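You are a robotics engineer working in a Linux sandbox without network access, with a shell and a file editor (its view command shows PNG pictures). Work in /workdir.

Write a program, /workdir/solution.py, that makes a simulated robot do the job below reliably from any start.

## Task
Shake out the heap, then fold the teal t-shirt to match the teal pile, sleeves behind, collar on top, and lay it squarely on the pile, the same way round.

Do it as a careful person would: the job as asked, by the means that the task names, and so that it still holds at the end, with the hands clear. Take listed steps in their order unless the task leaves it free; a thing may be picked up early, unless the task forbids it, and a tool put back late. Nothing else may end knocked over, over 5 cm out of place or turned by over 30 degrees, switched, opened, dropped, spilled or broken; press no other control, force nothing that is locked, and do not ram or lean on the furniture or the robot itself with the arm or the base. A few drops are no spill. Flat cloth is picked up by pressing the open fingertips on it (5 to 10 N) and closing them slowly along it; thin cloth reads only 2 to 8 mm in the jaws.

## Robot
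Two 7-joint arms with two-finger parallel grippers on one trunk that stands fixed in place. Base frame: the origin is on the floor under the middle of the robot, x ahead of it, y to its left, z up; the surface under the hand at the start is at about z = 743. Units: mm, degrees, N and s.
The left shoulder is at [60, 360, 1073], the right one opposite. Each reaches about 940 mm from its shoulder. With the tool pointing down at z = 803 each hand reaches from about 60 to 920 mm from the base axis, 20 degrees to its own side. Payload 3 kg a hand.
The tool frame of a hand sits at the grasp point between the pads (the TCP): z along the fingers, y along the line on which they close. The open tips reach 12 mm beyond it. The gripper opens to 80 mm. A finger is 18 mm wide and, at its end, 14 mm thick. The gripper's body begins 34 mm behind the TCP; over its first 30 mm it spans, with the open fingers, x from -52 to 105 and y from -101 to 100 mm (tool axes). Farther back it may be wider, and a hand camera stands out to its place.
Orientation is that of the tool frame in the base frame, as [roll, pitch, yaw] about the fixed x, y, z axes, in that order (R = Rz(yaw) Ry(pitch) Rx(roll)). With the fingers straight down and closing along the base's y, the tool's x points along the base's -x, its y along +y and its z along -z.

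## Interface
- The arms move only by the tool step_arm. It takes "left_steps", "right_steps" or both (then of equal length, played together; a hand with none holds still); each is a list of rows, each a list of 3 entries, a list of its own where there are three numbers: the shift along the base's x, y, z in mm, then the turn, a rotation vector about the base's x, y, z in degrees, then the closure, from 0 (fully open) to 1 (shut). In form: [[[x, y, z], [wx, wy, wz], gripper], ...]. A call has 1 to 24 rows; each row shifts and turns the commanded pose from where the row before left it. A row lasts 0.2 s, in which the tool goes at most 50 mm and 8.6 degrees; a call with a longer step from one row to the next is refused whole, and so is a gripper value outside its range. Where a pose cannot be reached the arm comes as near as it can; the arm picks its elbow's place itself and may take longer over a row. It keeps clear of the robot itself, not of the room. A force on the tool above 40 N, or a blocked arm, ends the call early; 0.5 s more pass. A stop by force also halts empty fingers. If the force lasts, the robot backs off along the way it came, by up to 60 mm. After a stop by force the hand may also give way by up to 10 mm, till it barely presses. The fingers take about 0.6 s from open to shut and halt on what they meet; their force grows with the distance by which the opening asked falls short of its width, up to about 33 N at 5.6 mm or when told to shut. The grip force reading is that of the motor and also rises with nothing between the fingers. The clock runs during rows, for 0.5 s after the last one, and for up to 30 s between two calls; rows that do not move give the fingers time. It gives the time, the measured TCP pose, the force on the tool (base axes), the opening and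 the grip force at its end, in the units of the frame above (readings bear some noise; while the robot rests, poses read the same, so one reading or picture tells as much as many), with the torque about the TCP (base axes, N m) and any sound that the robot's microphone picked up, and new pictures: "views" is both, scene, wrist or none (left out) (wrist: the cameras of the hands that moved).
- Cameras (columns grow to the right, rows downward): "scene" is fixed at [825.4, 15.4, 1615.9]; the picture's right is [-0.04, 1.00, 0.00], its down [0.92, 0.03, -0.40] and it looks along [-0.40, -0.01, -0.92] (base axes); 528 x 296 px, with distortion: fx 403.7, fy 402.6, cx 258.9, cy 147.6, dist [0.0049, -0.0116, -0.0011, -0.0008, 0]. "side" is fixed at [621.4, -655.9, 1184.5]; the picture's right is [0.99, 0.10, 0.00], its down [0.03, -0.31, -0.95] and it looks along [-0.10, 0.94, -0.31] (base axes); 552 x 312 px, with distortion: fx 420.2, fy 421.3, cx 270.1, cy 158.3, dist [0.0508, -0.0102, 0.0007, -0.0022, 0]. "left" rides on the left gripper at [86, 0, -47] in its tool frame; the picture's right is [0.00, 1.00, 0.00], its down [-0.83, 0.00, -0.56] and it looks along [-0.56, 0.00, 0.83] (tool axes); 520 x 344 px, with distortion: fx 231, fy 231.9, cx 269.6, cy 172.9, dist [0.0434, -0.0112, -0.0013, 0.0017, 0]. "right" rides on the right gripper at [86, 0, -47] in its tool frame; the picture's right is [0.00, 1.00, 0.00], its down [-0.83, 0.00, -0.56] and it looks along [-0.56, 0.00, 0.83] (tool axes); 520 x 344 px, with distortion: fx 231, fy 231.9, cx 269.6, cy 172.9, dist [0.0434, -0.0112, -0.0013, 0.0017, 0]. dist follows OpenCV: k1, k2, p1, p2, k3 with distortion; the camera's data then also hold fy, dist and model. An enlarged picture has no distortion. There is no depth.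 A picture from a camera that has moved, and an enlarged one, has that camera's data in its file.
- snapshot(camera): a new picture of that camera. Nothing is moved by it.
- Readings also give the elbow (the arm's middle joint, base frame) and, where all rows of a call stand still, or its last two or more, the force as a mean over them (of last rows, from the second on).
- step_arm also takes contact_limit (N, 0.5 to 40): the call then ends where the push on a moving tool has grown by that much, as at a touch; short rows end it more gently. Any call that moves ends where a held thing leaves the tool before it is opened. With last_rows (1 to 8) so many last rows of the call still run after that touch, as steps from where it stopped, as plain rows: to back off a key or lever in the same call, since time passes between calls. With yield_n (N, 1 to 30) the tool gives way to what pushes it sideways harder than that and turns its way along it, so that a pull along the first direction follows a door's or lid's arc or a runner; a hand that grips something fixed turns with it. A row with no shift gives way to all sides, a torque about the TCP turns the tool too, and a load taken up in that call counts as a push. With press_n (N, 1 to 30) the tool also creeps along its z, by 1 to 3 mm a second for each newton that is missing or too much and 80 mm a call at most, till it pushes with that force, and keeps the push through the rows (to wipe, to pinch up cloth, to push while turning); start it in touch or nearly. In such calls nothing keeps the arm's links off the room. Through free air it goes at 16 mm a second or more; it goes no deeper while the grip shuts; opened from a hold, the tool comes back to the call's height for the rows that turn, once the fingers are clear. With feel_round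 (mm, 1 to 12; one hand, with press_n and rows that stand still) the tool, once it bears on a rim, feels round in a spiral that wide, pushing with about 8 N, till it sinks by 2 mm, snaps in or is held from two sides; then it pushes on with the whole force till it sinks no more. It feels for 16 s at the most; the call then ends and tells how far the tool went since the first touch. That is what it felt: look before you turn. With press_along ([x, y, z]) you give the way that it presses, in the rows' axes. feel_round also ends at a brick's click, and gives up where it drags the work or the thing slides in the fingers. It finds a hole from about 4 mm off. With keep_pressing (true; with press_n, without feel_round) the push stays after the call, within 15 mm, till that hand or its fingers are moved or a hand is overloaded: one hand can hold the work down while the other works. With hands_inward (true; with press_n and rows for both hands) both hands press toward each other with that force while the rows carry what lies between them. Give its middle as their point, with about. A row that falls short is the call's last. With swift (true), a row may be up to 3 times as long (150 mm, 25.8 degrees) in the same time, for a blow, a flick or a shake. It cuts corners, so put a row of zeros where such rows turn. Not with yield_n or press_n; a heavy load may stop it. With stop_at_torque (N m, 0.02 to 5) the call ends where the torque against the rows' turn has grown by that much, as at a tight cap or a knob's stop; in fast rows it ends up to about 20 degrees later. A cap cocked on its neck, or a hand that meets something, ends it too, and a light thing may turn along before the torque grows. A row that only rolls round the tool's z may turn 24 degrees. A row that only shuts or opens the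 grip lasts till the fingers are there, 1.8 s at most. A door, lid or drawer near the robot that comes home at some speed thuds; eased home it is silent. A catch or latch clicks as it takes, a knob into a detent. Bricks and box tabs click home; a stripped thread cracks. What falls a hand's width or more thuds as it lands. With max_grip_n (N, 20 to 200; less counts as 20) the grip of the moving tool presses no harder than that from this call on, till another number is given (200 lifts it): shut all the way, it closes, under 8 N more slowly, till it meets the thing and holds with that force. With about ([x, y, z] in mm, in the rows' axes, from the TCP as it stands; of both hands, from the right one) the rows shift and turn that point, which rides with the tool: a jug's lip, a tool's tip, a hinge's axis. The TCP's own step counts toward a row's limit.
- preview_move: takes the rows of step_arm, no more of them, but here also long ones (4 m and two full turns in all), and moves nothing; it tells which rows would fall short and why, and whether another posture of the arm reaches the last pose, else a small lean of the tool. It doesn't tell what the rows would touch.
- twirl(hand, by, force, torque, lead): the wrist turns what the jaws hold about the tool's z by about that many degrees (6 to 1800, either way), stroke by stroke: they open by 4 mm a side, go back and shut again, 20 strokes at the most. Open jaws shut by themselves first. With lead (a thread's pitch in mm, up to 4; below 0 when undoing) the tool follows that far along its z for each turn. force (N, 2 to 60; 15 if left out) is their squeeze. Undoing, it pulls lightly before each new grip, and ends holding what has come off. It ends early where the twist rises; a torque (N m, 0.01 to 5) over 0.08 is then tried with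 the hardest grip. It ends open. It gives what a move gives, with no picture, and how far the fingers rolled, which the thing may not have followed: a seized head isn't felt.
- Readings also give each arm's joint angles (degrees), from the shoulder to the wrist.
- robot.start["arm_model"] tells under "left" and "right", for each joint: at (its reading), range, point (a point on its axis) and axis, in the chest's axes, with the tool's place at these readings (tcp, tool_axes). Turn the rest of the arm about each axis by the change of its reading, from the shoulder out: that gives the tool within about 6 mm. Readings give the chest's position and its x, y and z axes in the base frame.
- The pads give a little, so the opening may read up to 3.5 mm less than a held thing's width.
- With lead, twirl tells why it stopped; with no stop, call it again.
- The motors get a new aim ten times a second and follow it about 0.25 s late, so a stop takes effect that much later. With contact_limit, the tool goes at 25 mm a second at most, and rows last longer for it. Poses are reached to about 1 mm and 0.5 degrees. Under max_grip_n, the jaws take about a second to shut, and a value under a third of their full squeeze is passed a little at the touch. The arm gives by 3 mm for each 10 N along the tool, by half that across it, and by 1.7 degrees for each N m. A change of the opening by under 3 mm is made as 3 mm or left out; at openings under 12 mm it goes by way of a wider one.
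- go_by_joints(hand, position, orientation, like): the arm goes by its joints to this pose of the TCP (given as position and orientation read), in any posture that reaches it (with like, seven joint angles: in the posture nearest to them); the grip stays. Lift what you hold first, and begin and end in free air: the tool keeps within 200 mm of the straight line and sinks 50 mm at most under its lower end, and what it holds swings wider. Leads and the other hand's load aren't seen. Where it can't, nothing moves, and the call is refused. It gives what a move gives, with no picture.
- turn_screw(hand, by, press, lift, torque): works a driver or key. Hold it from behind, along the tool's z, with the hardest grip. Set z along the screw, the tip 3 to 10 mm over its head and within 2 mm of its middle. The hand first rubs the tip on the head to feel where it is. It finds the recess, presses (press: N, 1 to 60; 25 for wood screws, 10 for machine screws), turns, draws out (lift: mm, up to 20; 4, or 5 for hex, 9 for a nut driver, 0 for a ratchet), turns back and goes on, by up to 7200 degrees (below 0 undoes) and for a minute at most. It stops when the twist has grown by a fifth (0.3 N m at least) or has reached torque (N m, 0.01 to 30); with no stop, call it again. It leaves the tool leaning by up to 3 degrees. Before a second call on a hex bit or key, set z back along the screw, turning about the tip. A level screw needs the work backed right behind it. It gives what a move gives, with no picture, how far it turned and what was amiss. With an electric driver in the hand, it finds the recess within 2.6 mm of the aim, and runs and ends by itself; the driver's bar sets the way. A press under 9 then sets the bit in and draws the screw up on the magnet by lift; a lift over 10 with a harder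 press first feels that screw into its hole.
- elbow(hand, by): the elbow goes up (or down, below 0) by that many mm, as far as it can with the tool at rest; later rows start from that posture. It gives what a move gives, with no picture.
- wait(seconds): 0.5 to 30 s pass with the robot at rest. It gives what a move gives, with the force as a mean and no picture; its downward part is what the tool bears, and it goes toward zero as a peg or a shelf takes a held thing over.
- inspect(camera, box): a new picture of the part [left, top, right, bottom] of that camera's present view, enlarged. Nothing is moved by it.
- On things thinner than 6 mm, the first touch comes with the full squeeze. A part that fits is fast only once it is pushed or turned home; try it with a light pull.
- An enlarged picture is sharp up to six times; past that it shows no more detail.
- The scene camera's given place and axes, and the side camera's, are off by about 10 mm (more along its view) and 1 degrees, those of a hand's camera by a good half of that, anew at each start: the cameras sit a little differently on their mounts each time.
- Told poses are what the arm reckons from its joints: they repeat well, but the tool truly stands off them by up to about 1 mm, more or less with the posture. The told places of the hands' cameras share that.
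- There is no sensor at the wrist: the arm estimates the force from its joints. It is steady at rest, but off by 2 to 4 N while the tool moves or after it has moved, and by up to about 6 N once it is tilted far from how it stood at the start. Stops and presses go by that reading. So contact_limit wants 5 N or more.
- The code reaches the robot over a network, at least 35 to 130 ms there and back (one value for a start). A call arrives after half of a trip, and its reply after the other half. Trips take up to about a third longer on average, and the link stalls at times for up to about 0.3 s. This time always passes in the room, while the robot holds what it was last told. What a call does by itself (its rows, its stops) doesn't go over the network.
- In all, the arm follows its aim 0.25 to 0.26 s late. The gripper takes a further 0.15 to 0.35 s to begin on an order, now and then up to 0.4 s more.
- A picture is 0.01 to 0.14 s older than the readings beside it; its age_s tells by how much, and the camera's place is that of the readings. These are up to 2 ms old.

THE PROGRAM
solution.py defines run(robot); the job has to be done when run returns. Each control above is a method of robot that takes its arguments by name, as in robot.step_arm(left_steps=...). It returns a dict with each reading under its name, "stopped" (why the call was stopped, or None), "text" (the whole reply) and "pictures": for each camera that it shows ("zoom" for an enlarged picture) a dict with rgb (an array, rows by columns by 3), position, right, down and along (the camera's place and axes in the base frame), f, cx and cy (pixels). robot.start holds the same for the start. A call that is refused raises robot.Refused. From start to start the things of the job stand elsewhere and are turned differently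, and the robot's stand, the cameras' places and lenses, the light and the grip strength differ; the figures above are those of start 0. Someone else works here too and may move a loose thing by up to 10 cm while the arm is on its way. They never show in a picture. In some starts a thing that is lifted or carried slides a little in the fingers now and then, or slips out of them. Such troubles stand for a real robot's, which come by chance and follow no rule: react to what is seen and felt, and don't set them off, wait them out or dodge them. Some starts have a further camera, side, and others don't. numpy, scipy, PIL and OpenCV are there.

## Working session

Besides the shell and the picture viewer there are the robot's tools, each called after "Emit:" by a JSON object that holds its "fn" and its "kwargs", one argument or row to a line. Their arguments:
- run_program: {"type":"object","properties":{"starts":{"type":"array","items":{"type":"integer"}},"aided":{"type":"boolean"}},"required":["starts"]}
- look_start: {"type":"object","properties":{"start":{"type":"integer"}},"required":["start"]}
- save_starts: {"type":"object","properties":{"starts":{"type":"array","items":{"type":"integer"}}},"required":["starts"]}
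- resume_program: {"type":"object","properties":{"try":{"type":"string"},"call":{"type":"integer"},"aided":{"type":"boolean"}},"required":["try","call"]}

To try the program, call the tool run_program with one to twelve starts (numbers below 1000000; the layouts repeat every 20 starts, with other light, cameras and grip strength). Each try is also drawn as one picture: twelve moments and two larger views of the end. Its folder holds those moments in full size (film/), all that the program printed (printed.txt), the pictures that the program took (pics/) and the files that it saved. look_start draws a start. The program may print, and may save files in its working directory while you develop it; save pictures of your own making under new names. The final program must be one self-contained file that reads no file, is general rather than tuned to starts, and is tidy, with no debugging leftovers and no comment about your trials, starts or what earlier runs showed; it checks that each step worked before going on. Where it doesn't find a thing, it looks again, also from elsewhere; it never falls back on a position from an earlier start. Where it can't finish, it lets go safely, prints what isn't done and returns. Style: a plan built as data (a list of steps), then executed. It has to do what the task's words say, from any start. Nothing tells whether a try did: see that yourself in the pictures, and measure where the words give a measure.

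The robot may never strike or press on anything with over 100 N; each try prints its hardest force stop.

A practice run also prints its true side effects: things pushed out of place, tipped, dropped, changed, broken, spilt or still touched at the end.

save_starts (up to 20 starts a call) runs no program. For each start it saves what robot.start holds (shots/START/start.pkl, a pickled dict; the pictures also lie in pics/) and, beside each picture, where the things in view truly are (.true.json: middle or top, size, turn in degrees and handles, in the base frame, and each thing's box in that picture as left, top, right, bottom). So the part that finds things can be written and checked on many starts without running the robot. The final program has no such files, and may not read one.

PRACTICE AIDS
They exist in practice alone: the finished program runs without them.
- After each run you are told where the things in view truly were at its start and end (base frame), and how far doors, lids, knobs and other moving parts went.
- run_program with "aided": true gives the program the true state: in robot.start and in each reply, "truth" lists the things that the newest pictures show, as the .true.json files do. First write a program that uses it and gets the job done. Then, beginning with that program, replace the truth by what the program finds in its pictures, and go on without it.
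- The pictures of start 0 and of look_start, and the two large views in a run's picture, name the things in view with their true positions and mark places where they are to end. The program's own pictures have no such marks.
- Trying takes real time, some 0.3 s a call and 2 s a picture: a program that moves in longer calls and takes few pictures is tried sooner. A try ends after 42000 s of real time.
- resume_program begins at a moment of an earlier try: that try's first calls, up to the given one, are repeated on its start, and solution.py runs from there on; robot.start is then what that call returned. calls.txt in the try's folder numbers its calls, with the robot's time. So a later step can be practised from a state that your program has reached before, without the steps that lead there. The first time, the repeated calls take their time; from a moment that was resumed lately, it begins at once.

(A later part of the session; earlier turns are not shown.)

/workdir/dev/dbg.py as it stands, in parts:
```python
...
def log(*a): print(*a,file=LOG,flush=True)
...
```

Emit:
{"fn": "run_program", "kwargs": {
  "starts": [0,1,2,3,4,9],
  "aided": true
}}

```text
start 0: the program ran to its end; ended at 117 s after 71 calls; force stops 0; side effects: none; picture: runs/010_start0/film.png
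truly, at the start (base frame, mm): teal t-shirt middle [673.0, 22.0, 775.0], its own corners (two of the hem, then the upper outer ends) [[594.0, 17.0, 744.0], [666.0, 27.0, 744.0], [722.0, -76.0, 744.0], [618.0, 99.0, 744.0]], the middle of its top edge [757.0, 1.0, 748.0], 20% lying open; folded teal t-shirt middle [617.0, 334.0, 771.0], turned -65.0 degrees; folded teal t-shirt middle [624.0, 340.0, 750.0], turned -68.0 degrees
truly, at the end (base frame, mm): teal t-shirt middle [673.0, 22.0, 775.0], its own corners (two of the hem, then the upper outer ends) [[594.0, 17.0, 744.0], [666.0, 27.0, 744.0], [722.0, -76.0, 744.0], [618.0, 99.0, 744.0]], the middle of its top edge [757.0, 1.0, 748.0], 20% lying open; folded teal t-shirt middle [617.0, 334.0, 771.0], turned -65.0 degrees; folded teal t-shirt middle [624.0, 340.0, 750.0], turned -68.0 degrees; wicker basket middle [953.0, 377.0, 785.0], turned -90.0 degrees

start 1: the program ran to its end; ended at 124 s after 71 calls; force stops 0; side effects: none; picture: runs/010_start1/film.png
truly, at the start (base frame, mm): teal t-shirt middle [673.0, -27.0, 775.0], its own corners (two of the hem, then the upper outer ends) [[594.0, -32.0, 744.0], [666.0, -23.0, 744.0], [722.0, -126.0, 744.0], [618.0, 49.0, 744.0]], the middle of its top edge [757.0, -49.0, 748.0], 20% lying open; folded teal t-shirt middle [609.0, 280.0, 771.0], turned -95.0 degrees; folded teal t-shirt middle [619.0, 278.0, 750.0], turned -98.0 degrees; wicker basket middle [945.0, 343.0, 785.0], turned -90.0 degrees; gift tray middle [592.0, -577.0, 755.0], turned -90.0 degrees
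truly, at the end (base frame, mm): teal t-shirt middle [673.0, -27.0, 775.0], its own corners (two of the hem, then the upper outer ends) [[594.0, -32.0, 744.0], [666.0, -23.0, 744.0], [722.0, -126.0, 744.0], [618.0, 49.0, 744.0]], the middle of its top edge [757.0, -49.0, 748.0], 20% lying open; folded teal t-shirt middle [609.0, 280.0, 771.0], turned -95.0 degrees; folded teal t-shirt middle [619.0, 278.0, 750.0], turned -98.0 degrees; wicker basket middle [945.0, 343.0, 785.0], turned -90.0 degrees

start 2: the program ran to its end; ended at 130 s after 71 calls; force stops 0; side effects: none; picture: runs/010_start2/film.png
truly, at the start (base frame, mm): teal t-shirt middle [671.0, -50.0, 778.0], its own corners (two of the hem, then the upper outer ends) [[663.0, -93.0, 744.0], [643.0, -43.0, 745.0], [660.0, 66.0, 744.0], [728.0, -89.0, 744.0]], the middle of its top edge [671.0, -20.0, 800.0], 18% lying open; folded teal t-shirt middle [647.0, 292.0, 771.0], turned -66.0 degrees; folded teal t-shirt middle [654.0, 298.0, 750.0], turned -68.0 degrees
truly, at the end (base frame, mm): teal t-shirt middle [671.0, -50.0, 778.0], its own corners (two of the hem, then the upper outer ends) [[663.0, -93.0, 744.0], [643.0, -43.0, 745.0], [660.0, 66.0, 744.0], [728.0, -89.0, 744.0]], the middle of its top edge [671.0, -20.0, 800.0], 18% lying open; folded teal t-shirt middle [647.0, 292.0, 771.0], turned -66.0 degrees; folded teal t-shirt middle [654.0, 298.0, 750.0], turned -68.0 degrees; wicker basket middle [947.0, 336.0, 785.0], turned -88.0 degrees

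start 3: the program ran to its end; ended at 115 s after 68 calls; force stops 0; side effects: none; picture: runs/010_start3/film.png
truly, at the start (base frame, mm): teal t-shirt middle [673.0, -28.0, 775.0], its own corners (two of the hem, then the upper outer ends) [[594.0, -33.0, 744.0], [666.0, -23.0, 744.0], [722.0, -126.0, 744.0], [618.0, 49.0, 744.0]], the middle of its top edge [757.0, -49.0, 748.0], 20% lying open; folded teal t-shirt middle [591.0, 284.0, 771.0], turned -99.0 degrees; folded teal t-shirt middle [601.0, 281.0, 750.0], turned -101.0 degrees
truly, at the end (base frame, mm): teal t-shirt middle [673.0, -28.0, 775.0], its own corners (two of the hem, then the upper outer ends) [[594.0, -33.0, 744.0], [666.0, -23.0, 744.0], [722.0, -126.0, 744.0], [618.0, 49.0, 744.0]], the middle of its top edge [757.0, -49.0, 748.0], 20% lying open; folded teal t-shirt middle [591.0, 284.0, 771.0], turned -99.0 degrees; folded teal t-shirt middle [601.0, 281.0, 750.0], turned -101.0 degrees
error

start 4: the program ran to its end; ended at 125 s after 72 calls; force stops 0; side effects: none; picture: runs/010_start4/film.png
truly, at the start (base frame, mm): teal t-shirt middle [667.0, -46.0, 775.0], its own corners (two of the hem, then the upper outer ends) [[746.0, -41.0, 744.0], [674.0, -51.0, 744.0], [618.0, 52.0, 744.0], [722.0, -123.0, 744.0]], the middle of its top edge [583.0, -24.0, 748.0], 20% lying open; folded teal t-shirt middle [643.0, 288.0, 771.0], turned -90.0 degrees; folded teal t-shirt middle [653.0, 291.0, 750.0], turned -93.0 degrees; gift tray middle [592.0, -577.0, 755.0], turned -90.0 degrees
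truly, at the end (base frame, mm): teal t-shirt middle [667.0, -46.0, 775.0], its own corners (two of the hem, then the upper outer ends) [[746.0, -41.0, 744.0], [674.0, -51.0, 744.0], [618.0, 52.0, 744.0], [722.0, -123.0, 744.0]], the middle of its top edge [583.0, -24.0, 748.0], 20% lying open; folded teal t-shirt middle [643.0, 288.0, 771.0], turned -90.0 degrees; folded teal t-shirt middle [653.0, 291.0, 750.0], turned -93.0 degrees; wicker basket middle [945.0, 343.0, 785.0], turned -90.0 degrees

start 9: the program ran to its end; ended at 126 s after 71 calls; force stops 0; side effects: none; picture: runs/010_start9/film.png
truly, at the start (base frame, mm): teal t-shirt middle [667.0, 4.0, 775.0], its own corners (two of the hem, then the upper outer ends) [[746.0, 9.0, 744.0], [674.0, -1.0, 744.0], [618.0, 102.0, 744.0], [722.0, -73.0, 744.0]], the middle of its top edge [583.0, 26.0, 748.0], 20% lying open; folded teal t-shirt middle [655.0, 375.0, 771.0], turned -96.0 degrees; folded teal t-shirt middle [665.0, 372.0, 750.0], turned -99.0 degrees; gift tray middle [592.0, -527.0, 755.0], turned -90.0 degrees
truly, at the end (base frame, mm): teal t-shirt middle [667.0, 4.0, 775.0], its own corners (two of the hem, then the upper outer ends) [[746.0, 9.0, 744.0], [674.0, -1.0, 744.0], [618.0, 102.0, 744.0], [722.0, -73.0, 744.0]], the middle of its top edge [583.0, 26.0, 748.0], 20% lying open; folded teal t-shirt middle [655.0, 375.0, 771.0], turned -96.0 degrees; folded teal t-shirt middle [665.0, 372.0, 750.0], turned -99.0 degrees; wicker basket middle [945.0, 393.0, 785.0], turned -90.0 degrees
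```

```bash
cd /workdir; cat > tmp/d.py <<'E'
import sys,re
for r in sys.argv[1:]:
    L=[l for l in open(f'/workdir/runs/{r}/log.txt').read().split('\n') if not l.startswith('      T')]
    print('==',r)
    for i,l in enumerate(L):
        m=re.match(r'\s+rows (\d+) extra ([\d.]+) (.*)',l)
        if m:
            d=eval(m[3]); 
            if float(m[2])>1.3 or max(v[0] for v in d.values())>4: print(re.sub(r'F\[.*?\]','',L[i-1])[:200],'| x',m[2],[v for v in d.values()])
        elif not l.startswith('['): print(l[:200])
E
python3 tmp/d.py 010_start0 010_start1 010_start2 010_start3 010_start4 010_start9
```

```text
== 010_start0
[10    39s    8.8] dry/views_from n3 swift | l [570, 60, 1170.0]  o80.0 | r [570, -240, 1170.2]  o80.0  | x 3.1 [(0, 0, [28.0, 0.0]), (0, 0, [28.0, 0.0])]
[18    68s   16.2] spread/pinch n3 max_grip_n | l [625, 33, 886.4]  o0.0 | r [624, -252, 887.2]  o0.0  | x 1.8 [(1, 45, [-0.0, -0.0]), (0, 135, [0.0, 0.0])]
[21    94s   23.7] lay_hem/spread n11 swift | l [657, 163, 1188.9]  o0.0 | r [339, 165, 1186.2]  o0.0  | x 0.9 [(5, 0, [0.0, 8.0]), (3, 0, [0.0, -8.0])]
[22   105s   26.7] lay_hem/spread n8 swift | l [654, -262, 890.9]  o0.0 | r [351, -264, 894.6]  o0.0  | x 1.4 [(6, 0, [-16.0, 16.0]), (3, 0, [0.0, 0.0])]
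[23   114s   29.2] spread/let_go n4  | l [654, -263, 1015.8]  o34.0 | r [351, -264, 1019.1]  o34.0  | x 1.7 [(1, 0, [-15.0, 16.0]), (1, 0, [0.0, -0.0])]
[30   143s   35.6] spread/pinch n7 swift | l [626, 31, 960.6]  o33.8 | r [626, -253, 960.2]  o34.0  | x 2.0 [(1, -135, [0.0, 0.0]), (1, -45, [0.0, 0.0])]
[32   157s   40.0] spread/pinch n3 max_grip_n | l [625, 31, 887.9]  o0.0 | r [625, -252, 887.7]  o0.0  | x 1.9 [(1, -135, [-0.0, 0.0]), (0, -45, [0.0, -0.0])]
[33   171s   43.7] lay_hem/spread n11 swift | l [429, -59, 1199.0]  o0.0 | r [692, -60, 1198.5]  o0.0  | x 1.5 [(1, 0, [-8.0, 0.0]), (2, 0, [0.0, -8.0])]
[36   202s   51.4] lay_hem/spread n8 swift | l [349, -265, 895.8]  o0.0 | r [650, -264, 894.4]  o0.0  | x 1.7 [(1, 0, [-8.0, 8.0]), (2, 0, [0.0, 0.0])]
[41   231s   57.8] fold_side/pinch n4 swift | l [273, 31, 959.8]  o32.1 | r [361, -260, 959.2]  o31.9  | x 1.8 [(2, 0, [0.0, 0.0]), (1, 0, [0.0, 0.0])]
[43   250s   62.0] fold_side/pinch n3 max_grip_n | l [272, 30, 884.0]  o0.0 | r [360, -259, 884.1]  o0.0  | x 1.8 [(0, 0, [0.0, -0.0]), (1, 0, [0.0, 0.0])]
[45   270s   67.3] fold_side/let_go n4  | l [535, 30, 1022.1]  o34.0 | r [445, -260, 1022.3]  o34.0  | x 1.8 [(1, 0, [12.0, -0.0]), (1, 0, [12.0, -0.0])]
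[49   284s   71.1] fold_side/pinch n3 swift | l [728, 30, 958.6]  o37.8 | r [639, -261, 959.0]  o40.7  | x 1.9 [(1, 0, [0.0, 0.0]), (1, 0, [0.0, 0.0])]
[50   296s   73.6] fold_side/pinch n3  | l [728, 30, 887.8]  o29.0 | r [640, -260, 887.0]  o29.2  | x 1.9 [(1, 0, [0.0, 0.0]), (1, 0, [0.0, 0.0])]
[51   303s   75.8] fold_side/pinch n3 max_grip_n | l [728, 30, 887.8]  o0.0 | r [640, -260, 887.0]  o0.0  | x 1.6 [(1, 0, [0.0, -0.0]), (0, 0, [0.0, 0.0])]
[57   330s   85.0] fold_hem/pinch n5 swift | l [423, -270, 959.5]  o44.1 | r [576, -270, 960.4]  o44.1  | x 2.5 [(1, 0, [-28.0, -1.0]), (1, 0, [32.0, -17.0])]
[58   334s   87.0] fold_hem/pinch n3  | l [423, -270, 889.7]  o44.1 | r [577, -270, 893.0]  o44.1  | x 1.4 [(1, 0, [-20.0, -9.0]), (1, 0, [24.0, -9.0])]
[59   343s   89.8] fold_hem/pinch n3 max_grip_n | l [423, -270, 889.4]  o0.2 | r [577, -270, 893.0]  o0.4  | x 2.2 [(0, 0, [-20.0, -9.0]), (0, 0, [24.0, -9.0])]
[61   363s   96.0] fold_hem/let_go n4  | l [424, 98, 1032.0]  o34.2 | r [578, 98, 1032.6]  o34.4  | x 1.8 [(1, 0, [-16.0, 20.0]), (1, 0, [16.0, 12.0])]
[62   370s   98.6] dry/views_from n4 swift | l [570, 61, 1170.7]  o80.0 | r [569, -238, 1169.8]  o80.0  | x 1.8 [(1, 0, [28.0, 0.0]), (2, 0, [28.0, 0.0])]
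[65   386s  102.5] onto_pile/pinch n10 swift | l [425, 111, 960.3]  o50.2 | r [574, 112, 960.3]  o50.0  | x 1.9 [(2, 0, [-8.0, 15.0]), (3, 180, [4.0, 7.0])]
[66   393s  104.8] onto_pile/pinch n3  | l [425, 109, 895.5]  o50.2 | r [575, 109, 896.4]  o50.0  | x 1.7 [(2, 0, [-8.0, 15.0]), (1, 180, [4.0, 15.0])]
[67   401s  107.6] onto_pile/pinch n3 max_grip_n | l [426, 109, 895.3]  o0.0 | r [575, 109, 896.5]  o0.0  | x 2.2 [(1, 0, [-8.0, 15.0]), (0, 180, [4.0, 15.0])]
[71   431s  116.8] onto_pile/let_go n4  | l [659, 436, 978.2]  o34.0 | r [677, 278, 1028.9]  o34.0  | x 2.0 [(1, -64, [0.0, -0.0]), (1, 116, [-24.0, -24.0])]

== 010_start1
[4    14s    3.6] survey/views_from n5 swift | l [600, 300, 1060.1]  o80.0 | r [600, -281, 1060.4]  o80.0  | x 1.5 [(0, -75, [0.0, -28.0]), (1, 75, [0.0, 28.0])]
[7    23s    5.9] survey/views_from n4 swift | l [520, 200, 1020.1]  o80.0 | r [521, -199, 1020.1]  o80.0  | x 1.5 [(1, -20, [-15.0, 5.0]), (2, 20, [-15.0, -5.0])]
[10    35s    8.9] dry/views_from n3 swift | l [569, 60, 1171.6]  o80.0 | r [570, -240, 1169.6]  o80.0  | x 2.4 [(2, 0, [28.0, 0.0]), (0, 0, [28.0, 0.0])]
[13    45s   10.8] dry/views_from n2 swift | l [700, 60, 1119.6]  o80.0 | r [699, -241, 1120.2]  o80.0  | x 1.5 [(0, 0, [8.0, 0.0]), (1, 0, [16.0, 0.0])]
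[16    55s   14.4] spread/pinch n9 swift | l [567, 12, 959.1]  o34.1 | r [688, -245, 960.2]  o34.1  | x 1.8 [(1, 70, [0.0, 0.0]), (2, 160, [0.0, 0.0])]
[18    68s   18.4] spread/pinch n3 max_grip_n | l [567, 12, 886.4]  o0.0 | r [687, -245, 886.5]  o0.0  | x 2.2 [(1, 70, [-0.0, 0.0]), (1, 160, [0.0, 0.0])]
[22   105s   29.4] lay_hem/spread n8 swift | l [652, -277, 892.7]  o0.0 | r [349, -279, 895.0]  o0.0  | x 1.4 [(4, 0, [-16.0, 24.0]), (1, 0, [0.0, 0.0])]
[23   115s   32.2] spread/let_go n4  | l [653, -277, 1017.1]  o34.1 | r [350, -278, 1019.6]  o34.1  | x 2.0 [(1, 0, [-16.0, 24.0]), (1, 0, [-0.0, -0.0])]
[24   122s   34.5] dry/views_from n4 swift | l [569, 58, 1169.1]  o80.0 | r [569, -242, 1169.9]  o80.0  | x 1.5 [(2, 0, [28.0, 0.0]), (2, 0, [28.0, 0.0])]
[27   130s   36.7] dry/views_from n2 swift | l [700, 60, 1119.4]  o80.0 | r [700, -240, 1119.7]  o80.0  | x 1.8 [(1, 0, [8.0, 0.0]), (1, 0, [16.0, 0.0])]
[30   140s   40.2] spread/pinch n6 swift | l [566, 13, 959.7]  o34.1 | r [687, -245, 960.1]  o34.1  | x 2.3 [(1, -110, [0.0, 0.0]), (1, -20, [0.0, 0.0])]
[32   152s   44.8] spread/pinch n3 max_grip_n | l [567, 13, 886.9]  o0.0 | r [687, -244, 887.8]  o0.0  | x 2.1 [(0, -110, [0.0, -0.0]), (1, -20, [-0.0, -0.0])]
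[33   159s   48.1] lay_hem/spread n9 swift | l [428, -60, 1199.8]  o0.0 | r [692, -60, 1198.6]  o0.0  | x 1.5 [(1, 0, [0.0, 0.0]), (1, 0, [0.0, -16.0])]
[36   186s   56.3] lay_hem/spread n8 swift | l [349, -280, 894.2]  o0.0 | r [650, -277, 894.2]  o0.0  | x 1.5 [(1, 0, [-8.0, 8.0]), (3, 0, [0.0, -8.0])]
[37   194s   58.9] spread/let_go n4  | l [350, -280, 1019.0]  o34.1 | r [651, -280, 1018.8]  o34.1  | x 1.8 [(1, 0, [-8.0, 8.0]), (1, 0, [0.0, -8.0])]
[41   217s   64.7] fold_side/pinch n5 swift | l [272, 14, 960.4]  o29.4 | r [361, -275, 959.6]  o30.1  | x 2.9 [(1, -90, [0.0, 0.0]), (1, -90, [0.0, 0.0])]
[43   234s   68.3] fold_side/pinch n3 max_grip_n | l [272, 15, 884.2]  o0.0 | r [361, -275, 884.2]  o0.0  | x 1.8 [(0, -90, [0.0, -0.0]), (0, -90, [-0.0, 0.0])]
[50   275s   78.2] fold_side/pinch n3  | l [728, 15, 886.9]  o30.1 | r [639, -275, 887.7]  o30.1  | x 1.4 [(0, -90, [0.0, 0.0]), (1, -90, [0.0, 0.0])]
[51   281s   81.0] fold_side/pinch n3 max_grip_n | l [728, 15, 887.0]  o0.0 | r [639, -275, 887.5]  o0.0  | x 2.2 [(0, -90, [-0.0, 0.0]), (0, -90, [-0.0, -0.0])]
[52   290s   83.9] dry/fold_side n7 swift | l [467, 15, 897.8]  o0.0 | r [555, -274, 898.3]  o0.0  | x 1.5 [(1, -90, [-12.0, 0.0]), (1, -90, [-12.0, 0.0])]
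[53   297s   86.5] fold_side/let_go n4  | l [467, 15, 1022.8]  o34.1 | r [556, -275, 1022.3]  o34.1  | x 1.8 [(1, -90, [-12.0, -0.0]), (2, -90, [-12.0, 0.0])]
[57   311s   91.5] fold_hem/pinch n5 swift | l [423, -285, 959.4]  o44.0 | r [576, -284, 960.2]  o44.0  | x 1.7 [(1, 0, [-28.0, -1.0]), (1, 0, [32.0, -17.0])]
[59   325s   96.4] fold_hem/pinch n3 max_grip_n | l [424, -285, 889.2]  o0.3 | r [576, -284, 892.5]  o0.0  | x 3.1 [(0, 0, [-20.0, -9.0]), (0, 0, [24.0, -9.0])]
[61   341s  102.2] fold_hem/let_go n4  | l [424, 83, 1033.0]  o34.1 | r [577, 82, 1032.0]  o34.1  | x 1.7 [(1, 0, [-8.0, 20.0]), (1, 0, [16.0, 20.0])]
[62   348s  105.0] dry/views_from n4 swift | l [569, 61, 1169.5]  o80.0 | r [571, -241, 1169.6]  o80.0  | x 2.0 [(1, 0, [28.0, 0.0]), (1, 0, [28.0, 0.0])]
[66   368s  110.0] onto_pile/pinch n2  | l [426, 94, 893.4]  o49.9 | r [573, 95, 897.5]  o49.9  | x 1.4 [(0, 0, [-8.0, 15.0]), (2, 180, [8.0, 15.0])]
[67   376s  113.4] onto_pile/pinch n3 max_grip_n | l [426, 94, 893.4]  o0.0 | r [573, 94, 897.5]  o0.0  | x 2.8 [(0, 0, [-8.0, 15.0]), (1, 180, [8.0, 15.0])]
[69   389s  118.3] dry/onto_pile n8 swift | l [488, 365, 1057.7]  o0.0 | r [474, 218, 1058.0]  o0.0  | x 1.6 [(2, -95, [0.0, 0.0]), (1, 85, [0.0, 0.0])]
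[70   398s  121.8] dry/onto_pile n9 swift | l [692, 349, 854.5]  o0.0 | r [680, 201, 854.2]  o0.0  | x 1.7 [(1, -95, [0.0, 0.0]), (0, 85, [-16.0, -8.0])]
[71   405s  124.4] onto_pile/let_go n4  | l [694, 348, 978.5]  o34.1 | r [680, 201, 979.4]  o34.1  | x 1.8 [(1, -95, [0.0, -0.0]), (1, 85, [-16.0, -8.0])]

== 010_start2
[1     7s    2.0] survey/views_from n2 swift | l [590, 150, 1190.1]  o79.9 | r [590, -290, 1190.2]  o79.9  | x 1.6 [(0, 0, [20.0, 0.0]), (0, 0, [20.0, 0.0])]
[4    17s    4.6] survey/views_from n5 swift | l [600, 300, 1059.5]  o79.9 | r [600, -281, 1060.0]  o79.9  | x 1.6 [(1, -75, [0.0, -28.0]), (1, 75, [0.0, 28.0])]
[7    26s    7.0] survey/views_from n4 swift | l [520, 201, 1019.9]  o79.9 | r [521, -199, 1019.7]  o79.9  | x 1.6 [(1, -20, [-15.0, 5.0]), (1, 20, [-15.0, -5.0])]
[10    41s   10.7] dry/views_from n3 swift | l [570, 60, 1170.3]  o79.9 | r [569, -239, 1171.0]  o79.9  | x 3.1 [(1, 0, [28.0, 0.0]), (1, 0, [28.0, 0.0])]
[16    60s   15.5] spread/pinch n6 swift | l [686, 26, 960.3]  o34.6 | r [567, -232, 959.3]  o34.1  | x 2.2 [(1, 20, [0.0, 0.0]), (1, 110, [0.0, 0.0])]
[18    71s   19.5] spread/pinch n3 max_grip_n | l [687, 25, 887.2]  o0.0 | r [567, -232, 886.3]  o0.0  | x 2.2 [(1, 20, [0.0, 0.0]), (1, 110, [-0.0, -0.0])]
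[19    81s   22.7] lay_hem/spread n9 swift | l [692, -61, 1199.5]  o0.0 | r [428, -60, 1199.5]  o0.0  | x 1.4 [(1, 0, [-8.0, 16.0]), (1, 0, [0.0, 0.0])]
[20    90s   24.9] spread/stretch n4  | l [725, -60, 1200.3]  o0.0 | r [395, -60, 1199.4]  o0.0  | x 1.4 [(0, 0, [-8.0, 16.0]), (1, 0, [0.0, 0.0])]
[27   131s   36.6] dry/views_from n2 swift | l [700, 59, 1121.0]  o79.9 | r [699, -240, 1120.4]  o79.9  | x 1.7 [(1, 0, [8.0, 0.0]), (1, 0, [16.0, 0.0])]
[32   151s   45.1] spread/pinch n3 max_grip_n | l [687, 26, 886.2]  o0.0 | r [567, -233, 887.0]  o0.0  | x 3.2 [(1, -160, [0.0, -0.0]), (1, -70, [0.0, 0.0])]
[35   178s   54.0] lay_hem/spread n11 swift | l [341, 185, 1184.9]  o0.0 | r [659, 185, 1184.3]  o0.0  | x 1.7 [(1, 0, [0.0, 0.0]), (1, 0, [-24.0, -16.0])]
[36   189s   57.2] lay_hem/spread n8 swift | l [349, -245, 895.3]  o0.0 | r [652, -243, 895.3]  o0.0  | x 1.6 [(0, 0, [-8.0, 8.0]), (2, 0, [0.0, 0.0])]
[37   197s   60.0] spread/let_go n4  | l [350, -245, 1020.2]  o34.1 | r [652, -245, 1019.8]  o34.1  | x 2.0 [(1, 0, [-8.0, 8.0]), (1, 0, [0.0, 0.0])]
[41   220s   65.6] fold_side/pinch n4 swift | l [273, 49, 961.0]  o31.9 | r [361, -240, 959.8]  o34.6  | x 3.0 [(1, 0, [0.0, 0.0]), (1, 0, [0.0, 0.0])]
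[43   238s   69.7] fold_side/pinch n3 max_grip_n | l [272, 50, 884.7]  o0.0 | r [361, -240, 884.4]  o0.0  | x 2.2 [(1, 0, [0.0, 0.0]), (0, 0, [0.0, 0.0])]
[44   249s   72.5] dry/fold_side n7 swift | l [532, 50, 898.7]  o0.0 | r [444, -239, 898.8]  o0.0  | x 1.4 [(2, 0, [12.0, -0.0]), (1, 0, [12.0, -0.0])]
[45   260s   75.1] fold_side/let_go n4  | l [535, 50, 1022.3]  o34.1 | r [445, -240, 1023.1]  o34.1  | x 1.8 [(2, 0, [12.0, -0.0]), (1, 0, [12.0, -0.0])]
[46   268s   77.1] dry/views_from n2 swift | l [570, 60, 1169.6]  o79.7 | r [570, -240, 1170.2]  o79.4  | x 1.6 [(1, 0, [28.0, 0.0]), (0, 0, [28.0, 0.0])]
[49   279s   80.2] fold_side/pinch n3 swift | l [728, 50, 960.1]  o39.4 | r [639, -240, 960.0]  o42.0  | x 2.5 [(1, 0, [0.0, 0.0]), (0, 0, [0.0, 0.0])]
[50   287s   82.2] fold_side/pinch n3  | l [729, 50, 887.7]  o31.4 | r [639, -240, 887.2]  o30.0  | x 1.4 [(1, 0, [0.0, 0.0]), (0, 0, [0.0, 0.0])]
[51   300s   85.0] fold_side/pinch n3 max_grip_n | l [729, 50, 887.5]  o0.0 | r [639, -240, 887.2]  o0.0  | x 2.2 [(1, 0, [-0.0, -0.0]), (0, 0, [-0.0, 0.0])]
[54   314s   91.3] dry/views_from n2 swift | l [570, 60, 1169.8]  o79.9 | r [569, -240, 1169.7]  o79.9  | x 1.9 [(0, 0, [28.0, 0.0]), (1, 0, [28.0, 0.0])]
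[57   325s   95.1] fold_hem/pinch n5 swift | l [424, -250, 959.9]  o43.9 | r [577, -250, 959.9]  o43.7  | x 2.8 [(0, 0, [-28.0, -1.0]), (1, 0, [32.0, -9.0])]
[59   342s   99.7] fold_hem/pinch n3 max_grip_n | l [424, -250, 889.9]  o0.0 | r [577, -250, 892.5]  o0.0  | x 2.6 [(1, 0, [-20.0, -9.0]), (0, 0, [24.0, -9.0])]
[61   366s  106.0] fold_hem/let_go n4  | l [424, 118, 1032.0]  o34.1 | r [577, 118, 1032.6]  o34.1  | x 1.8 [(1, 0, [-16.0, 20.0]), (0, 0, [16.0, 12.0])]
[62   374s  108.9] dry/views_from n4 swift | l [569, 60, 1171.0]  o79.9 | r [570, -241, 1169.5]  o79.9  | x 2.1 [(1, 0, [28.0, 0.0]), (1, 0, [28.0, 0.0])]
[65   389s  113.8] onto_pile/pinch n10 swift | l [425, 129, 960.1]  o49.9 | r [575, 128, 960.3]  o49.9  | x 2.9 [(0, 0, [-4.0, 15.0]), (1, 180, [8.0, 7.0])]
[66   397s  115.8] onto_pile/pinch n3  | l [426, 129, 895.8]  o49.9 | r [575, 128, 896.6]  o49.9  | x 1.4 [(2, 0, [-4.0, 15.0]), (1, 180, [8.0, 15.0])]
[67   405s  119.6] onto_pile/pinch n3 max_grip_n | l [425, 129, 895.5]  o0.0 | r [575, 128, 896.6]  o0.0  | x 3.2 [(1, 0, [-4.0, 15.0]), (0, 180, [8.0, 15.0])]
[69   422s  123.9] dry/onto_pile n6 swift | l [502, 306, 1058.5]  o0.0 | r [565, 171, 1058.8]  o0.0  | x 1.5 [(2, -65, [0.0, 0.0]), (2, 115, [0.0, 0.0])]
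[70   434s  127.1] dry/onto_pile n9 swift | l [690, 394, 855.1]  o0.0 | r [704, 237, 904.6]  o0.0  | x 1.4 [(1, -65, [0.0, 0.0]), (1, 115, [-24.0, -24.0])]
[71   444s  129.7] onto_pile/let_go n4  | l [690, 395, 978.6]  o34.1 | r [704, 237, 1029.7]  o34.1  | x 1.8 [(1, -65, [-0.0, -0.0]), (0, 115, [-24.0, -24.0])]

== 010_start3
[1     6s    1.9] survey/views_from n2 swift | l [590, 150, 1190.5]  o80.0 | r [590, -290, 1189.8]  o80.0  | x 1.5 [(1, 0, [20.0, 0.0]), (0, 0, [20.0, 0.0])]
[4    15s    4.4] survey/views_from n5 swift | l [600, 300, 1059.9]  o80.0 | r [600, -280, 1060.4]  o80.0  | x 1.5 [(1, -75, [0.0, -28.0]), (1, 75, [0.0, 28.0])]
[7    24s    6.8] survey/views_from n4 swift | l [520, 200, 1020.1]  o80.0 | r [521, -200, 1019.4]  o80.0  | x 1.6 [(0, -20, [-15.0, 5.0]), (1, 20, [-15.0, -5.0])]
[10    37s   10.8] dry/views_from n3 swift | l [570, 60, 1170.5]  o80.0 | r [570, -240, 1169.7]  o80.0  | x 3.4 [(1, 0, [28.0, 0.0]), (1, 0, [28.0, 0.0])]
[18    66s   19.1] spread/pinch n3 max_grip_n | l [498, -100, 883.4]  o0.0 | r [778, -149, 887.3]  o0.0  | x 2.1 [(0, -55, [-2.0, 3.0]), (0, 215, [-0.0, 0.0])]
[19    78s   22.5] lay_hem/spread n10 swift | l [610, 43, 1078.4]  o0.0 | r [588, -226, 1077.9]  o0.0  | x 1.4 [(1, -117, [0.0, 0.0]), (2, 107, [0.0, 0.0])]
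[20    88s   25.7] lay_hem/spread n9 swift | l [692, -62, 1198.8]  o0.0 | r [428, -61, 1199.0]  o0.0  | x 1.4 [(2, -180, [-8.0, 16.0]), (1, 0, [0.0, 0.0])]
[22   105s   31.0] lay_hem/spread n11 swift | l [659, 164, 1184.8]  o0.0 | r [340, 165, 1184.3]  o0.0  | x 1.7 [(1, -180, [0.0, 8.0]), (1, 0, [0.0, -8.0])]
[24   123s   36.0] spread/let_go n4  | l [652, -264, 1019.8]  o34.0 | r [350, -264, 1019.9]  o34.0  | x 2.0 [(1, -180, [-16.0, 16.0]), (2, 0, [0.0, -0.0])]
[25   133s   39.4] dry/views_from n10 swift | l [570, 61, 1170.1]  o80.0 | r [570, -239, 1169.6]  o80.0  | x 1.4 [(1, 0, [28.0, 0.0]), (1, 0, [28.0, 0.0])]
[28   140s   41.4] dry/views_from n2 swift | l [700, 60, 1120.6]  o80.0 | r [699, -240, 1120.0]  o80.0  | x 1.6 [(1, 0, [8.0, 0.0]), (1, 0, [16.0, 0.0])]
[31   162s   45.6] spread/pinch n4 swift | l [498, -100, 960.0]  o34.2 | r [778, -148, 960.0]  o34.0  | x 3.4 [(1, -55, [-2.0, 3.0]), (1, 35, [0.0, 0.0])]
[33   178s   49.2] spread/pinch n3 max_grip_n | l [498, -100, 883.7]  o0.0 | r [778, -149, 886.5]  o0.0  | x 1.8 [(0, -55, [-2.0, 3.0]), (0, 35, [0.0, -0.0])]
[36   199s   55.8] lay_hem/spread n11 swift | l [344, 154, 1187.3]  o0.0 | r [657, 160, 1188.0]  o0.0 stopped in row 11 (left hand): the arm was blocked (forearm on something outside); the commanded p | x 1.1 [(12, 0, [0.0, 0.0]), (7, 0, [-16.0, -16.0])]
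TROUBLE the cloth is not held: stopped in row 11 (left hand): the arm was blocked (forearm on something outside); the commanded pose is now the measured one
[37   207s   58.2] dry/views_from n5 swift | l [570, 61, 1169.4]  o79.5 | r [571, -239, 1169.5]  o80.0  | x 1.4 [(1, 0, [28.0, 0.0]), (1, 0, [28.0, 0.0])]
[41   228s   62.8] fold_side/pinch n3  | l [273, 28, 884.4]  o31.5 | r [362, -261, 884.1]  o28.9  | x 1.9 [(2, -90, [-0.0, 0.0]), (1, -90, [-0.0, 0.0])]
[42   237s   65.0] fold_side/pinch n3 max_grip_n | l [273, 29, 884.2]  o0.0 | r [362, -261, 884.1]  o0.0  | x 1.6 [(1, -90, [-0.0, 0.0]), (1, -90, [0.0, 0.0])]
[44   259s   70.5] fold_side/let_go n4  | l [535, 30, 1022.5]  o34.0 | r [446, -261, 1022.8]  o34.0  | x 2.0 [(1, -90, [12.0, 0.0]), (1, -90, [12.0, -0.0])]
[50   292s   78.6] fold_side/pinch n3 max_grip_n | l [728, 30, 887.0]  o0.0 | r [639, -260, 887.1]  o0.0  | x 1.8 [(0, -90, [-0.0, 0.0]), (0, -90, [-0.0, 0.0])]
[53   307s   85.2] dry/views_from n5 swift | l [569, 60, 1171.0]  o80.0 | r [569, -239, 1171.1]  o79.6  | x 1.5 [(1, 0, [28.0, 0.0]), (2, 0, [28.0, 0.0])]
[56   319s   87.9] fold_hem/pinch n5 swift | l [422, -271, 960.2]  o43.9 | r [576, -270, 959.2]  o43.6  | x 1.7 [(2, 0, [-28.0, -1.0]), (1, 0, [32.0, -17.0])]
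[58   333s   92.8] fold_hem/pinch n3 max_grip_n | l [424, -270, 889.5]  o0.0 | r [576, -270, 892.8]  o0.0  | x 3.0 [(0, 0, [-20.0, -9.0]), (0, 0, [24.0, -9.0])]
[59   342s   96.6] dry/fold_hem n12 swift | l [425, 99, 908.1]  o0.0 | r [577, 98, 908.0]  o0.0  | x 1.4 [(2, 0, [-16.0, 20.0]), (1, 0, [16.0, 12.0])]
[60   350s   99.4] fold_hem/let_go n4  | l [425, 97, 1032.4]  o34.0 | r [577, 98, 1031.9]  o34.0  | x 2.0 [(2, 0, [-16.0, 20.0]), (1, 0, [16.0, 12.0])]
[61   358s  102.2] dry/views_from n4 swift | l [570, 60, 1170.9]  o80.0 | r [570, -239, 1170.3]  o80.0  | x 2.0 [(1, 0, [28.0, 0.0]), (1, 0, [28.0, 0.0])]
[66   389s  110.7] onto_pile/pinch n3 max_grip_n | l [426, 109, 894.2]  o0.0 | r [575, 109, 897.3]  o0.8  | x 3.2 [(0, 0, [-8.0, 15.0]), (1, 180, [4.0, 15.0])]
[68   403s  114.9] dry/onto_pile n8 swift | l [432, 186, 1058.2]  o0.0 | r [542, 90, 1060.9]  o0.8 stopped in row 6 (left hand): the arm was blocked (forearm on something outside); the commanded pose  | x 0.9 [(201, -100, [0.0, 0.0]), (166, 81, [0.0, 0.0])]
Traceback (most recent call last):
  File "solution.py", line 782, in run
    try: main(Spy(robot,5700))
         ~~~~^^^^^^^^^^^^^^^^^
  File "solution.py", line 741, in main
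    if DRY: return dry(job)
                   ~~~^^^^^
  File "solution.py", line 738, in dry
    job.views_from(LOOKS[0]); onto_pile(job,Box(H+u*305,u,210,189),15,50,14,7)
                              ~~~~~~~~~^^^^^^^^^^^^^^^^^^^^^^^^^^^^^^^^^^^^^^^
  File "solution.py", line 717, in onto_pile
    job.carry(lift,step=70); job.carry(travel,step=70); job.carry(way,step=50,floor=floor); job.let_go()
                             ~~~~~~~~~^^^^^^^^^^^^^^^^
  File "solution.py", line 588, in carry
    raise Trouble("the cloth is not held: %s" % stopped)
<run_path>.Trouble: the cloth is not held: stopped in row 6 (left hand): the arm was blocked (forearm on something outside); the commanded pose is now the measured one


== 010_start4
[10    30s    7.9] dry/views_from n3 swift | l [571, 60, 1169.6]  o80.0 | r [570, -240, 1169.2]  o80.0  | x 2.4 [(1, 0, [28.0, 0.0]), (1, 0, [28.0, 0.0])]
[16    48s   12.8] spread/pinch n3 swift | l [779, -70, 960.8]  o34.0 | r [498, -120, 960.4]  o34.0  | x 3.0 [(2, -35, [-13.0, 9.0]), (1, 55, [0.0, 0.0])]
[18    60s   17.3] spread/pinch n3 max_grip_n | l [777, -71, 886.7]  o0.0 | r [498, -120, 884.5]  o0.0  | x 2.0 [(0, -35, [-13.0, 9.0]), (0, 55, [-0.0, 0.0])]
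[19    67s   19.6] lay_hem/spread n4 swift | l [692, -60, 1200.3]  o0.0 | r [428, -60, 1200.0]  o0.0  | x 1.5 [(1, 0, [-8.0, 16.0]), (1, 0, [0.0, 0.0])]
[27   118s   32.8] dry/views_from n2 swift | l [700, 61, 1119.3]  o80.0 | r [699, -239, 1120.2]  o80.0  | x 1.8 [(1, 0, [8.0, 0.0]), (1, 0, [16.0, 0.0])]
[30   129s   36.8] spread/pinch n11 swift | l [778, -70, 959.7]  o33.8 | r [497, -120, 959.1]  o34.0  | x 1.8 [(1, -215, [-13.0, 9.0]), (1, 55, [0.0, 0.0])]
[32   140s   40.4] spread/pinch n3 max_grip_n | l [777, -71, 886.8]  o0.0 | r [498, -120, 883.2]  o0.0  | x 1.8 [(0, -215, [-13.0, 9.0]), (1, 55, [-0.0, 0.0])]
[37   182s   53.6] lay_hem/spread n8 swift | l [350, -279, 894.9]  o0.0 | r [652, -279, 895.7]  o0.0  | x 1.5 [(1, 0, [-8.0, 8.0]), (2, 180, [0.0, -8.0])]
[38   189s   56.4] spread/let_go n4  | l [349, -280, 1019.7]  o34.0 | r [652, -281, 1019.6]  o34.0  | x 2.0 [(0, 0, [-8.0, 8.0]), (1, 180, [-0.0, -8.0])]
[39   197s   59.8] dry/views_from n10 swift | l [570, 60, 1168.9]  o80.0 | r [569, -241, 1169.7]  o80.0  | x 1.4 [(1, 0, [28.0, 0.0]), (1, 0, [28.0, 0.0])]
[42   207s   63.1] fold_side/pinch n4 swift | l [272, 14, 960.7]  o32.0 | r [361, -276, 959.9]  o30.4  | x 2.5 [(1, 0, [0.0, 0.0]), (1, 0, [0.0, 0.0])]
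[44   225s   67.4] fold_side/pinch n3 max_grip_n | l [272, 16, 884.0]  o0.0 | r [361, -275, 884.0]  o0.0  | x 1.8 [(0, 0, [0.0, -0.0]), (0, 0, [-0.0, 0.0])]
[45   236s   70.3] dry/fold_side n7 swift | l [534, 15, 899.0]  o0.0 | r [446, -275, 898.0]  o0.0  | x 1.5 [(1, 0, [12.0, -0.0]), (1, 0, [12.0, 0.0])]
[46   249s   73.1] fold_side/let_go n4  | l [535, 16, 1022.6]  o34.0 | r [446, -275, 1023.0]  o34.0  | x 2.0 [(2, 0, [12.0, -0.0]), (1, 0, [12.0, -0.0])]
[47   259s   75.6] dry/views_from n2 swift | l [570, 60, 1170.3]  o80.0 | r [570, -240, 1169.7]  o80.0  | x 2.1 [(1, 0, [28.0, 0.0]), (1, 0, [28.0, 0.0])]
[50   270s   77.9] fold_side/pinch n3 swift | l [728, 14, 960.5]  o44.8 | r [639, -275, 960.5]  o44.8  | x 1.7 [(1, 0, [0.0, 0.0]), (1, 0, [0.0, 0.0])]
[51   278s   80.0] fold_side/pinch n3  | l [728, 15, 886.7]  o28.8 | r [639, -275, 886.3]  o29.8  | x 1.5 [(1, 0, [0.0, 0.0]), (1, 0, [0.0, 0.0])]
[52   287s   82.4] fold_side/pinch n3 max_grip_n | l [728, 15, 886.8]  o0.0 | r [639, -275, 886.4]  o0.0  | x 1.8 [(0, 0, [0.0, -0.0]), (0, 0, [0.0, -0.0])]
[55   304s   88.4] dry/views_from n3 swift | l [568, 59, 1169.8]  o80.0 | r [569, -239, 1171.0]  o79.6  | x 1.6 [(2, 0, [28.0, 0.0]), (1, 0, [28.0, 0.0])]
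[58   313s   91.7] fold_hem/pinch n5 swift | l [425, -284, 960.5]  o44.2 | r [577, -283, 960.0]  o43.6  | x 2.3 [(2, 0, [-28.0, -1.0]), (2, 0, [32.0, -17.0])]
[59   318s   93.7] fold_hem/pinch n3  | l [423, -286, 889.1]  o44.2 | r [576, -286, 892.7]  o43.6  | x 1.4 [(1, 0, [-20.0, -9.0]), (1, 0, [24.0, -9.0])]
[60   323s   96.5] fold_hem/pinch n3 max_grip_n | l [423, -286, 889.4]  o0.8 | r [576, -286, 892.7]  o0.0  | x 2.2 [(1, 0, [-20.0, -9.0]), (1, 0, [24.0, -9.0])]
[63   351s  104.6] dry/views_from n4 swift | l [569, 60, 1169.9]  o80.0 | r [570, -239, 1170.3]  o80.0  | x 1.8 [(1, 0, [28.0, 0.0]), (1, 0, [28.0, 0.0])]
[66   373s  110.3] onto_pile/pinch n10 swift | l [425, 93, 960.6]  o49.6 | r [575, 94, 960.0]  o49.8  | x 3.7 [(1, 0, [-8.0, 15.0]), (1, 180, [8.0, 15.0])]
[68   383s  114.3] onto_pile/pinch n3 max_grip_n | l [426, 94, 894.1]  o0.0 | r [575, 94, 896.7]  o0.0  | x 2.4 [(1, 0, [-8.0, 15.0]), (0, 180, [8.0, 15.0])]
[69   388s  116.6] dry/onto_pile n4 swift | l [427, 4, 1062.1]  o0.0 | r [574, 4, 1063.3]  o0.0  | x 1.5 [(2, 0, [0.0, 8.0]), (0, 180, [8.0, -8.0])]
[70   400s  119.9] dry/onto_pile n9 swift | l [518, 365, 1058.1]  o0.0 | r [518, 217, 1057.9]  o0.0  | x 1.5 [(1, -90, [0.0, 0.0]), (1, 90, [0.0, 0.0])]
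[72   415s  125.2] onto_pile/let_go n4  | l [724, 365, 979.1]  o34.0 | r [699, 216, 1006.6]  o34.0  | x 1.7 [(0, -90, [-0.0, 0.0]), (1, 90, [-16.0, -16.0])]

== 010_start9
[10    33s    8.6] dry/views_from n3 swift | l [570, 60, 1169.8]  o79.9 | r [571, -240, 1168.9]  o79.9  | x 2.8 [(0, 0, [28.0, 0.0]), (1, 0, [28.0, 0.0])]
[13    40s   10.6] dry/views_from n2 swift | l [700, 60, 1119.1]  o79.9 | r [699, -240, 1119.6]  o79.9  | x 1.6 [(1, 0, [8.0, 0.0]), (1, 0, [16.0, 0.0])]
[17    56s   15.2] spread/pinch n3  | l [625, 32, 888.2]  o34.1 | r [625, -252, 887.1]  o34.1  | x 1.4 [(1, 45, [-0.0, 0.0]), (0, 135, [0.0, 0.0])]
[18    64s   17.8] spread/pinch n3 max_grip_n | l [625, 32, 888.0]  o0.0 | r [625, -252, 887.2]  o0.0  | x 2.0 [(1, 45, [-0.0, -0.0]), (0, 135, [0.0, -0.0])]
[21    89s   25.1] lay_hem/spread n11 swift | l [657, 163, 1188.5]  o0.0 | r [339, 165, 1187.5]  o0.0  | x 0.8 [(5, 0, [0.0, 8.0]), (3, 0, [0.0, -8.0])]
[22   101s   28.2] lay_hem/spread n8 swift | l [652, -263, 892.0]  o0.0 | r [352, -264, 894.1]  o0.0  | x 1.5 [(4, 0, [-16.0, 16.0]), (3, 0, [0.0, 0.0])]
[24   116s   32.4] dry/views_from n4 swift | l [570, 61, 1169.0]  o79.9 | r [569, -241, 1169.8]  o79.9  | x 1.5 [(1, 0, [28.0, 0.0]), (1, 0, [28.0, 0.0])]
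[27   126s   34.7] dry/views_from n2 swift | l [700, 60, 1119.8]  o79.9 | r [701, -240, 1120.0]  o79.9  | x 1.9 [(1, 0, [8.0, 0.0]), (1, 0, [16.0, 0.0])]
[32   150s   41.2] spread/pinch n3 max_grip_n | l [625, 32, 886.6]  o0.0 | r [626, -252, 887.2]  o0.0  | x 2.0 [(0, -135, [-0.0, 0.0]), (0, -45, [-0.0, -0.0])]
[33   160s   45.0] lay_hem/spread n11 swift | l [428, -60, 1199.9]  o0.0 | r [692, -60, 1199.2]  o0.0  | x 1.6 [(0, 0, [-8.0, 0.0]), (1, 0, [0.0, -8.0])]
[35   174s   50.1] lay_hem/spread n11 swift | l [342, 165, 1184.2]  o0.0 | r [659, 165, 1184.9]  o0.0  | x 1.4 [(1, 0, [0.0, 0.0]), (0, 0, [-16.0, -16.0])]
[36   185s   53.2] lay_hem/spread n8 swift | l [349, -265, 895.6]  o0.0 | r [651, -262, 895.8]  o0.0  | x 1.5 [(1, 0, [-8.0, 8.0]), (3, 0, [0.0, 0.0])]
[37   192s   56.0] spread/let_go n4  | l [349, -265, 1019.9]  o34.1 | r [651, -265, 1019.3]  o34.1  | x 2.0 [(1, 0, [-8.0, 8.0]), (1, 0, [-0.0, 0.0])]
[38   199s   58.6] dry/views_from n5 swift | l [570, 60, 1169.5]  o79.9 | r [570, -239, 1170.8]  o79.9  | x 1.6 [(1, 0, [28.0, 0.0]), (1, 0, [28.0, 0.0])]
[41   207s   61.1] fold_side/pinch n5 swift | l [272, 30, 959.6]  o35.0 | r [361, -260, 959.3]  o35.0  | x 1.5 [(0, -90, [0.0, 0.0]), (1, -90, [0.0, 0.0])]
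[43   221s   64.8] fold_side/pinch n3 max_grip_n | l [272, 29, 884.1]  o0.0 | r [361, -260, 883.9]  o0.0  | x 1.8 [(0, -90, [0.0, -0.0]), (0, -90, [-0.0, 0.0])]
[45   242s   70.1] fold_side/let_go n4  | l [534, 30, 1023.0]  o34.1 | r [445, -261, 1022.1]  o34.1  | x 1.8 [(0, -90, [12.0, 0.0]), (1, -90, [12.0, -0.0])]
[46   253s   72.5] dry/views_from n5 swift | l [570, 61, 1170.5]  o79.9 | r [570, -240, 1170.6]  o79.9  | x 1.4 [(1, 0, [28.0, 0.0]), (1, 0, [28.0, 0.0])]
[51   274s   78.3] fold_side/pinch n3 max_grip_n | l [729, 30, 886.5]  o0.0 | r [639, -260, 886.9]  o0.0  | x 1.9 [(0, -90, [-0.0, -0.0]), (0, -90, [-0.0, 0.0])]
[54   293s   85.3] dry/views_from n5 swift | l [569, 60, 1169.9]  o79.9 | r [570, -238, 1170.2]  o79.7  | x 1.4 [(1, 0, [28.0, 0.0]), (2, 0, [28.0, 0.0])]
[57   302s   88.8] fold_hem/pinch n5 swift | l [424, -270, 960.4]  o45.1 | r [577, -270, 961.0]  o45.1  | x 2.5 [(1, 0, [-28.0, -1.0]), (1, 0, [32.0, -17.0])]
[58   306s   90.8] fold_hem/pinch n3  | l [423, -270, 889.9]  o45.1 | r [577, -270, 891.9]  o45.1  | x 1.4 [(1, 0, [-20.0, -9.0]), (1, 0, [24.0, -9.0])]
[59   311s   94.0] fold_hem/pinch n3 max_grip_n | l [423, -270, 889.7]  o0.0 | r [577, -270, 891.8]  o0.0  | x 2.6 [(0, 0, [-20.0, -9.0]), (0, 0, [24.0, -9.0])]
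[61   330s  100.3] fold_hem/let_go n4  | l [423, 98, 1032.3]  o34.1 | r [576, 98, 1032.4]  o34.1  | x 1.8 [(1, 0, [-16.0, 20.0]), (1, 0, [16.0, 12.0])]
[65   351s  106.7] onto_pile/pinch n10 swift | l [425, 108, 959.7]  o50.2 | r [574, 109, 960.3]  o49.4  | x 2.4 [(1, 0, [-8.0, 15.0]), (1, 180, [4.0, 7.0])]
[66   359s  109.0] onto_pile/pinch n3  | l [425, 109, 926.1]  o50.2 | r [574, 110, 917.3]  o49.4  | x 1.7 [(32, 0, [-8.0, 15.0]), (21, 180, [4.0, 15.0])]
[67   372s  113.0] onto_pile/pinch n3 max_grip_n | l [425, 109, 926.1]  o0.0 | r [574, 110, 917.2]  o0.0  | x 3.4 [(0, 0, [-8.0, 15.0]), (0, 180, [4.0, 15.0])]
[68   377s  115.3] dry/onto_pile n4 swift | l [426, 20, 1062.5]  o0.0 | r [574, 20, 1062.4]  o0.0  | x 1.5 [(2, 0, [0.0, 8.0]), (1, 180, [8.0, -8.0])]
[69   385s  119.6] dry/onto_pile n10 swift | l [538, 464, 1059.0]  o0.0 | r [523, 317, 1057.6]  o0.0  | x 2.3 [(1, -96, [0.0, 0.0]), (1, 84, [-16.0, -8.0])]
[70   395s  122.8] dry/onto_pile n9 swift | l [742, 444, 854.6]  o0.0 | r [677, 300, 904.3]  o0.0  | x 1.4 [(1, -96, [0.0, 0.0]), (0, 84, [-32.0, -32.0])]
[71   404s  125.8] onto_pile/let_go n4  | l [742, 444, 980.1]  o34.1 | r [677, 300, 1029.5]  o34.1  | x 2.2 [(1, -96, [0.0, 0.0]), (0, 84, [-32.0, -32.0])]
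```

```bash
cd /workdir; sed -n '15,24p' runs/010_start0/calls.txt | cut -c1-200; ls runs/010_start3/pics | tail -8; for s in 0 3; do grep -o 'rows [0-9]* extra [0-9.]*' runs/010_start$s/log.txt | awk '{printf "%s:%s ",$2,$4}'; echo; done; python3 - <<'E'
import cv2,numpy as np,glob
f=sorted(glob.glob('/workdir/runs/010_start3/film/*')); print(f[-3:], cv2.imread(f[-1]).shape)
E
```

```text
15 10.2 s snapshot
16 12.4 s step_arm
17 13.8 s step_arm
18 16.2 s step_arm
19 19.2 s step_arm
20 20.6 s step_arm
21 23.7 s step_arm
22 26.7 s step_arm
23 29.2 s step_arm
24 31.0 s step_arm
067_scene.json
067_scene.png
068_left.json
068_left.png
068_right.json
068_right.png
068_scene.json
068_scene.png
3:1.0 5:0.9 4:0.8 3:3.1 2:0.8 7:1.0 3:0.8 3:1.8 11:0.8 4:0.6 11:0.9 8:1.4 4:1.7 4:1.0 2:0.8 7:2.0 3:1.3 3:1.9 11:1.5 4:0.6 11:0.8 8:1.7 4:1.3 5:0.7 4:1.8 3:1.2 3:1.8 7:1.3 4:1.8 2:0.9 3:1.9 3:1.9 3:1.6 7:1.0 4:1.0 3:0.9 5:2.5 3:1.4 3:2.2 12:1.2 4:1.8 4:1.8 10:1.9 3:1.7 3:2.2 4:0.8 8:0.7 9:0.7 4:2.0 
2:1.5 5:1.5 4:1.6 3:3.4 2:0.7 11:1.1 3:0.6 3:2.1 10:1.4 9:1.4 4:0.6 11:1.7 8:0.6 4:2.0 10:1.4 2:1.6 4:3.4 3:0.6 3:1.8 4:1.1 4:0.6 11:1.1 5:1.4 5:1.1 3:1.9 3:1.6 7:1.3 4:2.0 5:0.9 5:1.1 3:1.1 3:1.8 7:0.7 4:1.2 5:1.5 5:1.7 3:0.7 3:3.0 12:1.4 4:2.0 4:2.0 10:1.3 3:0.8 3:3.2 4:0.9 8:0.9 
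['/workdir/runs/010_start3/film/09_93s.png', '/workdir/runs/010_start3/film/10_107s.png', '/workdir/runs/010_start3/film/11_115s.png'] (400, 640, 3)
```

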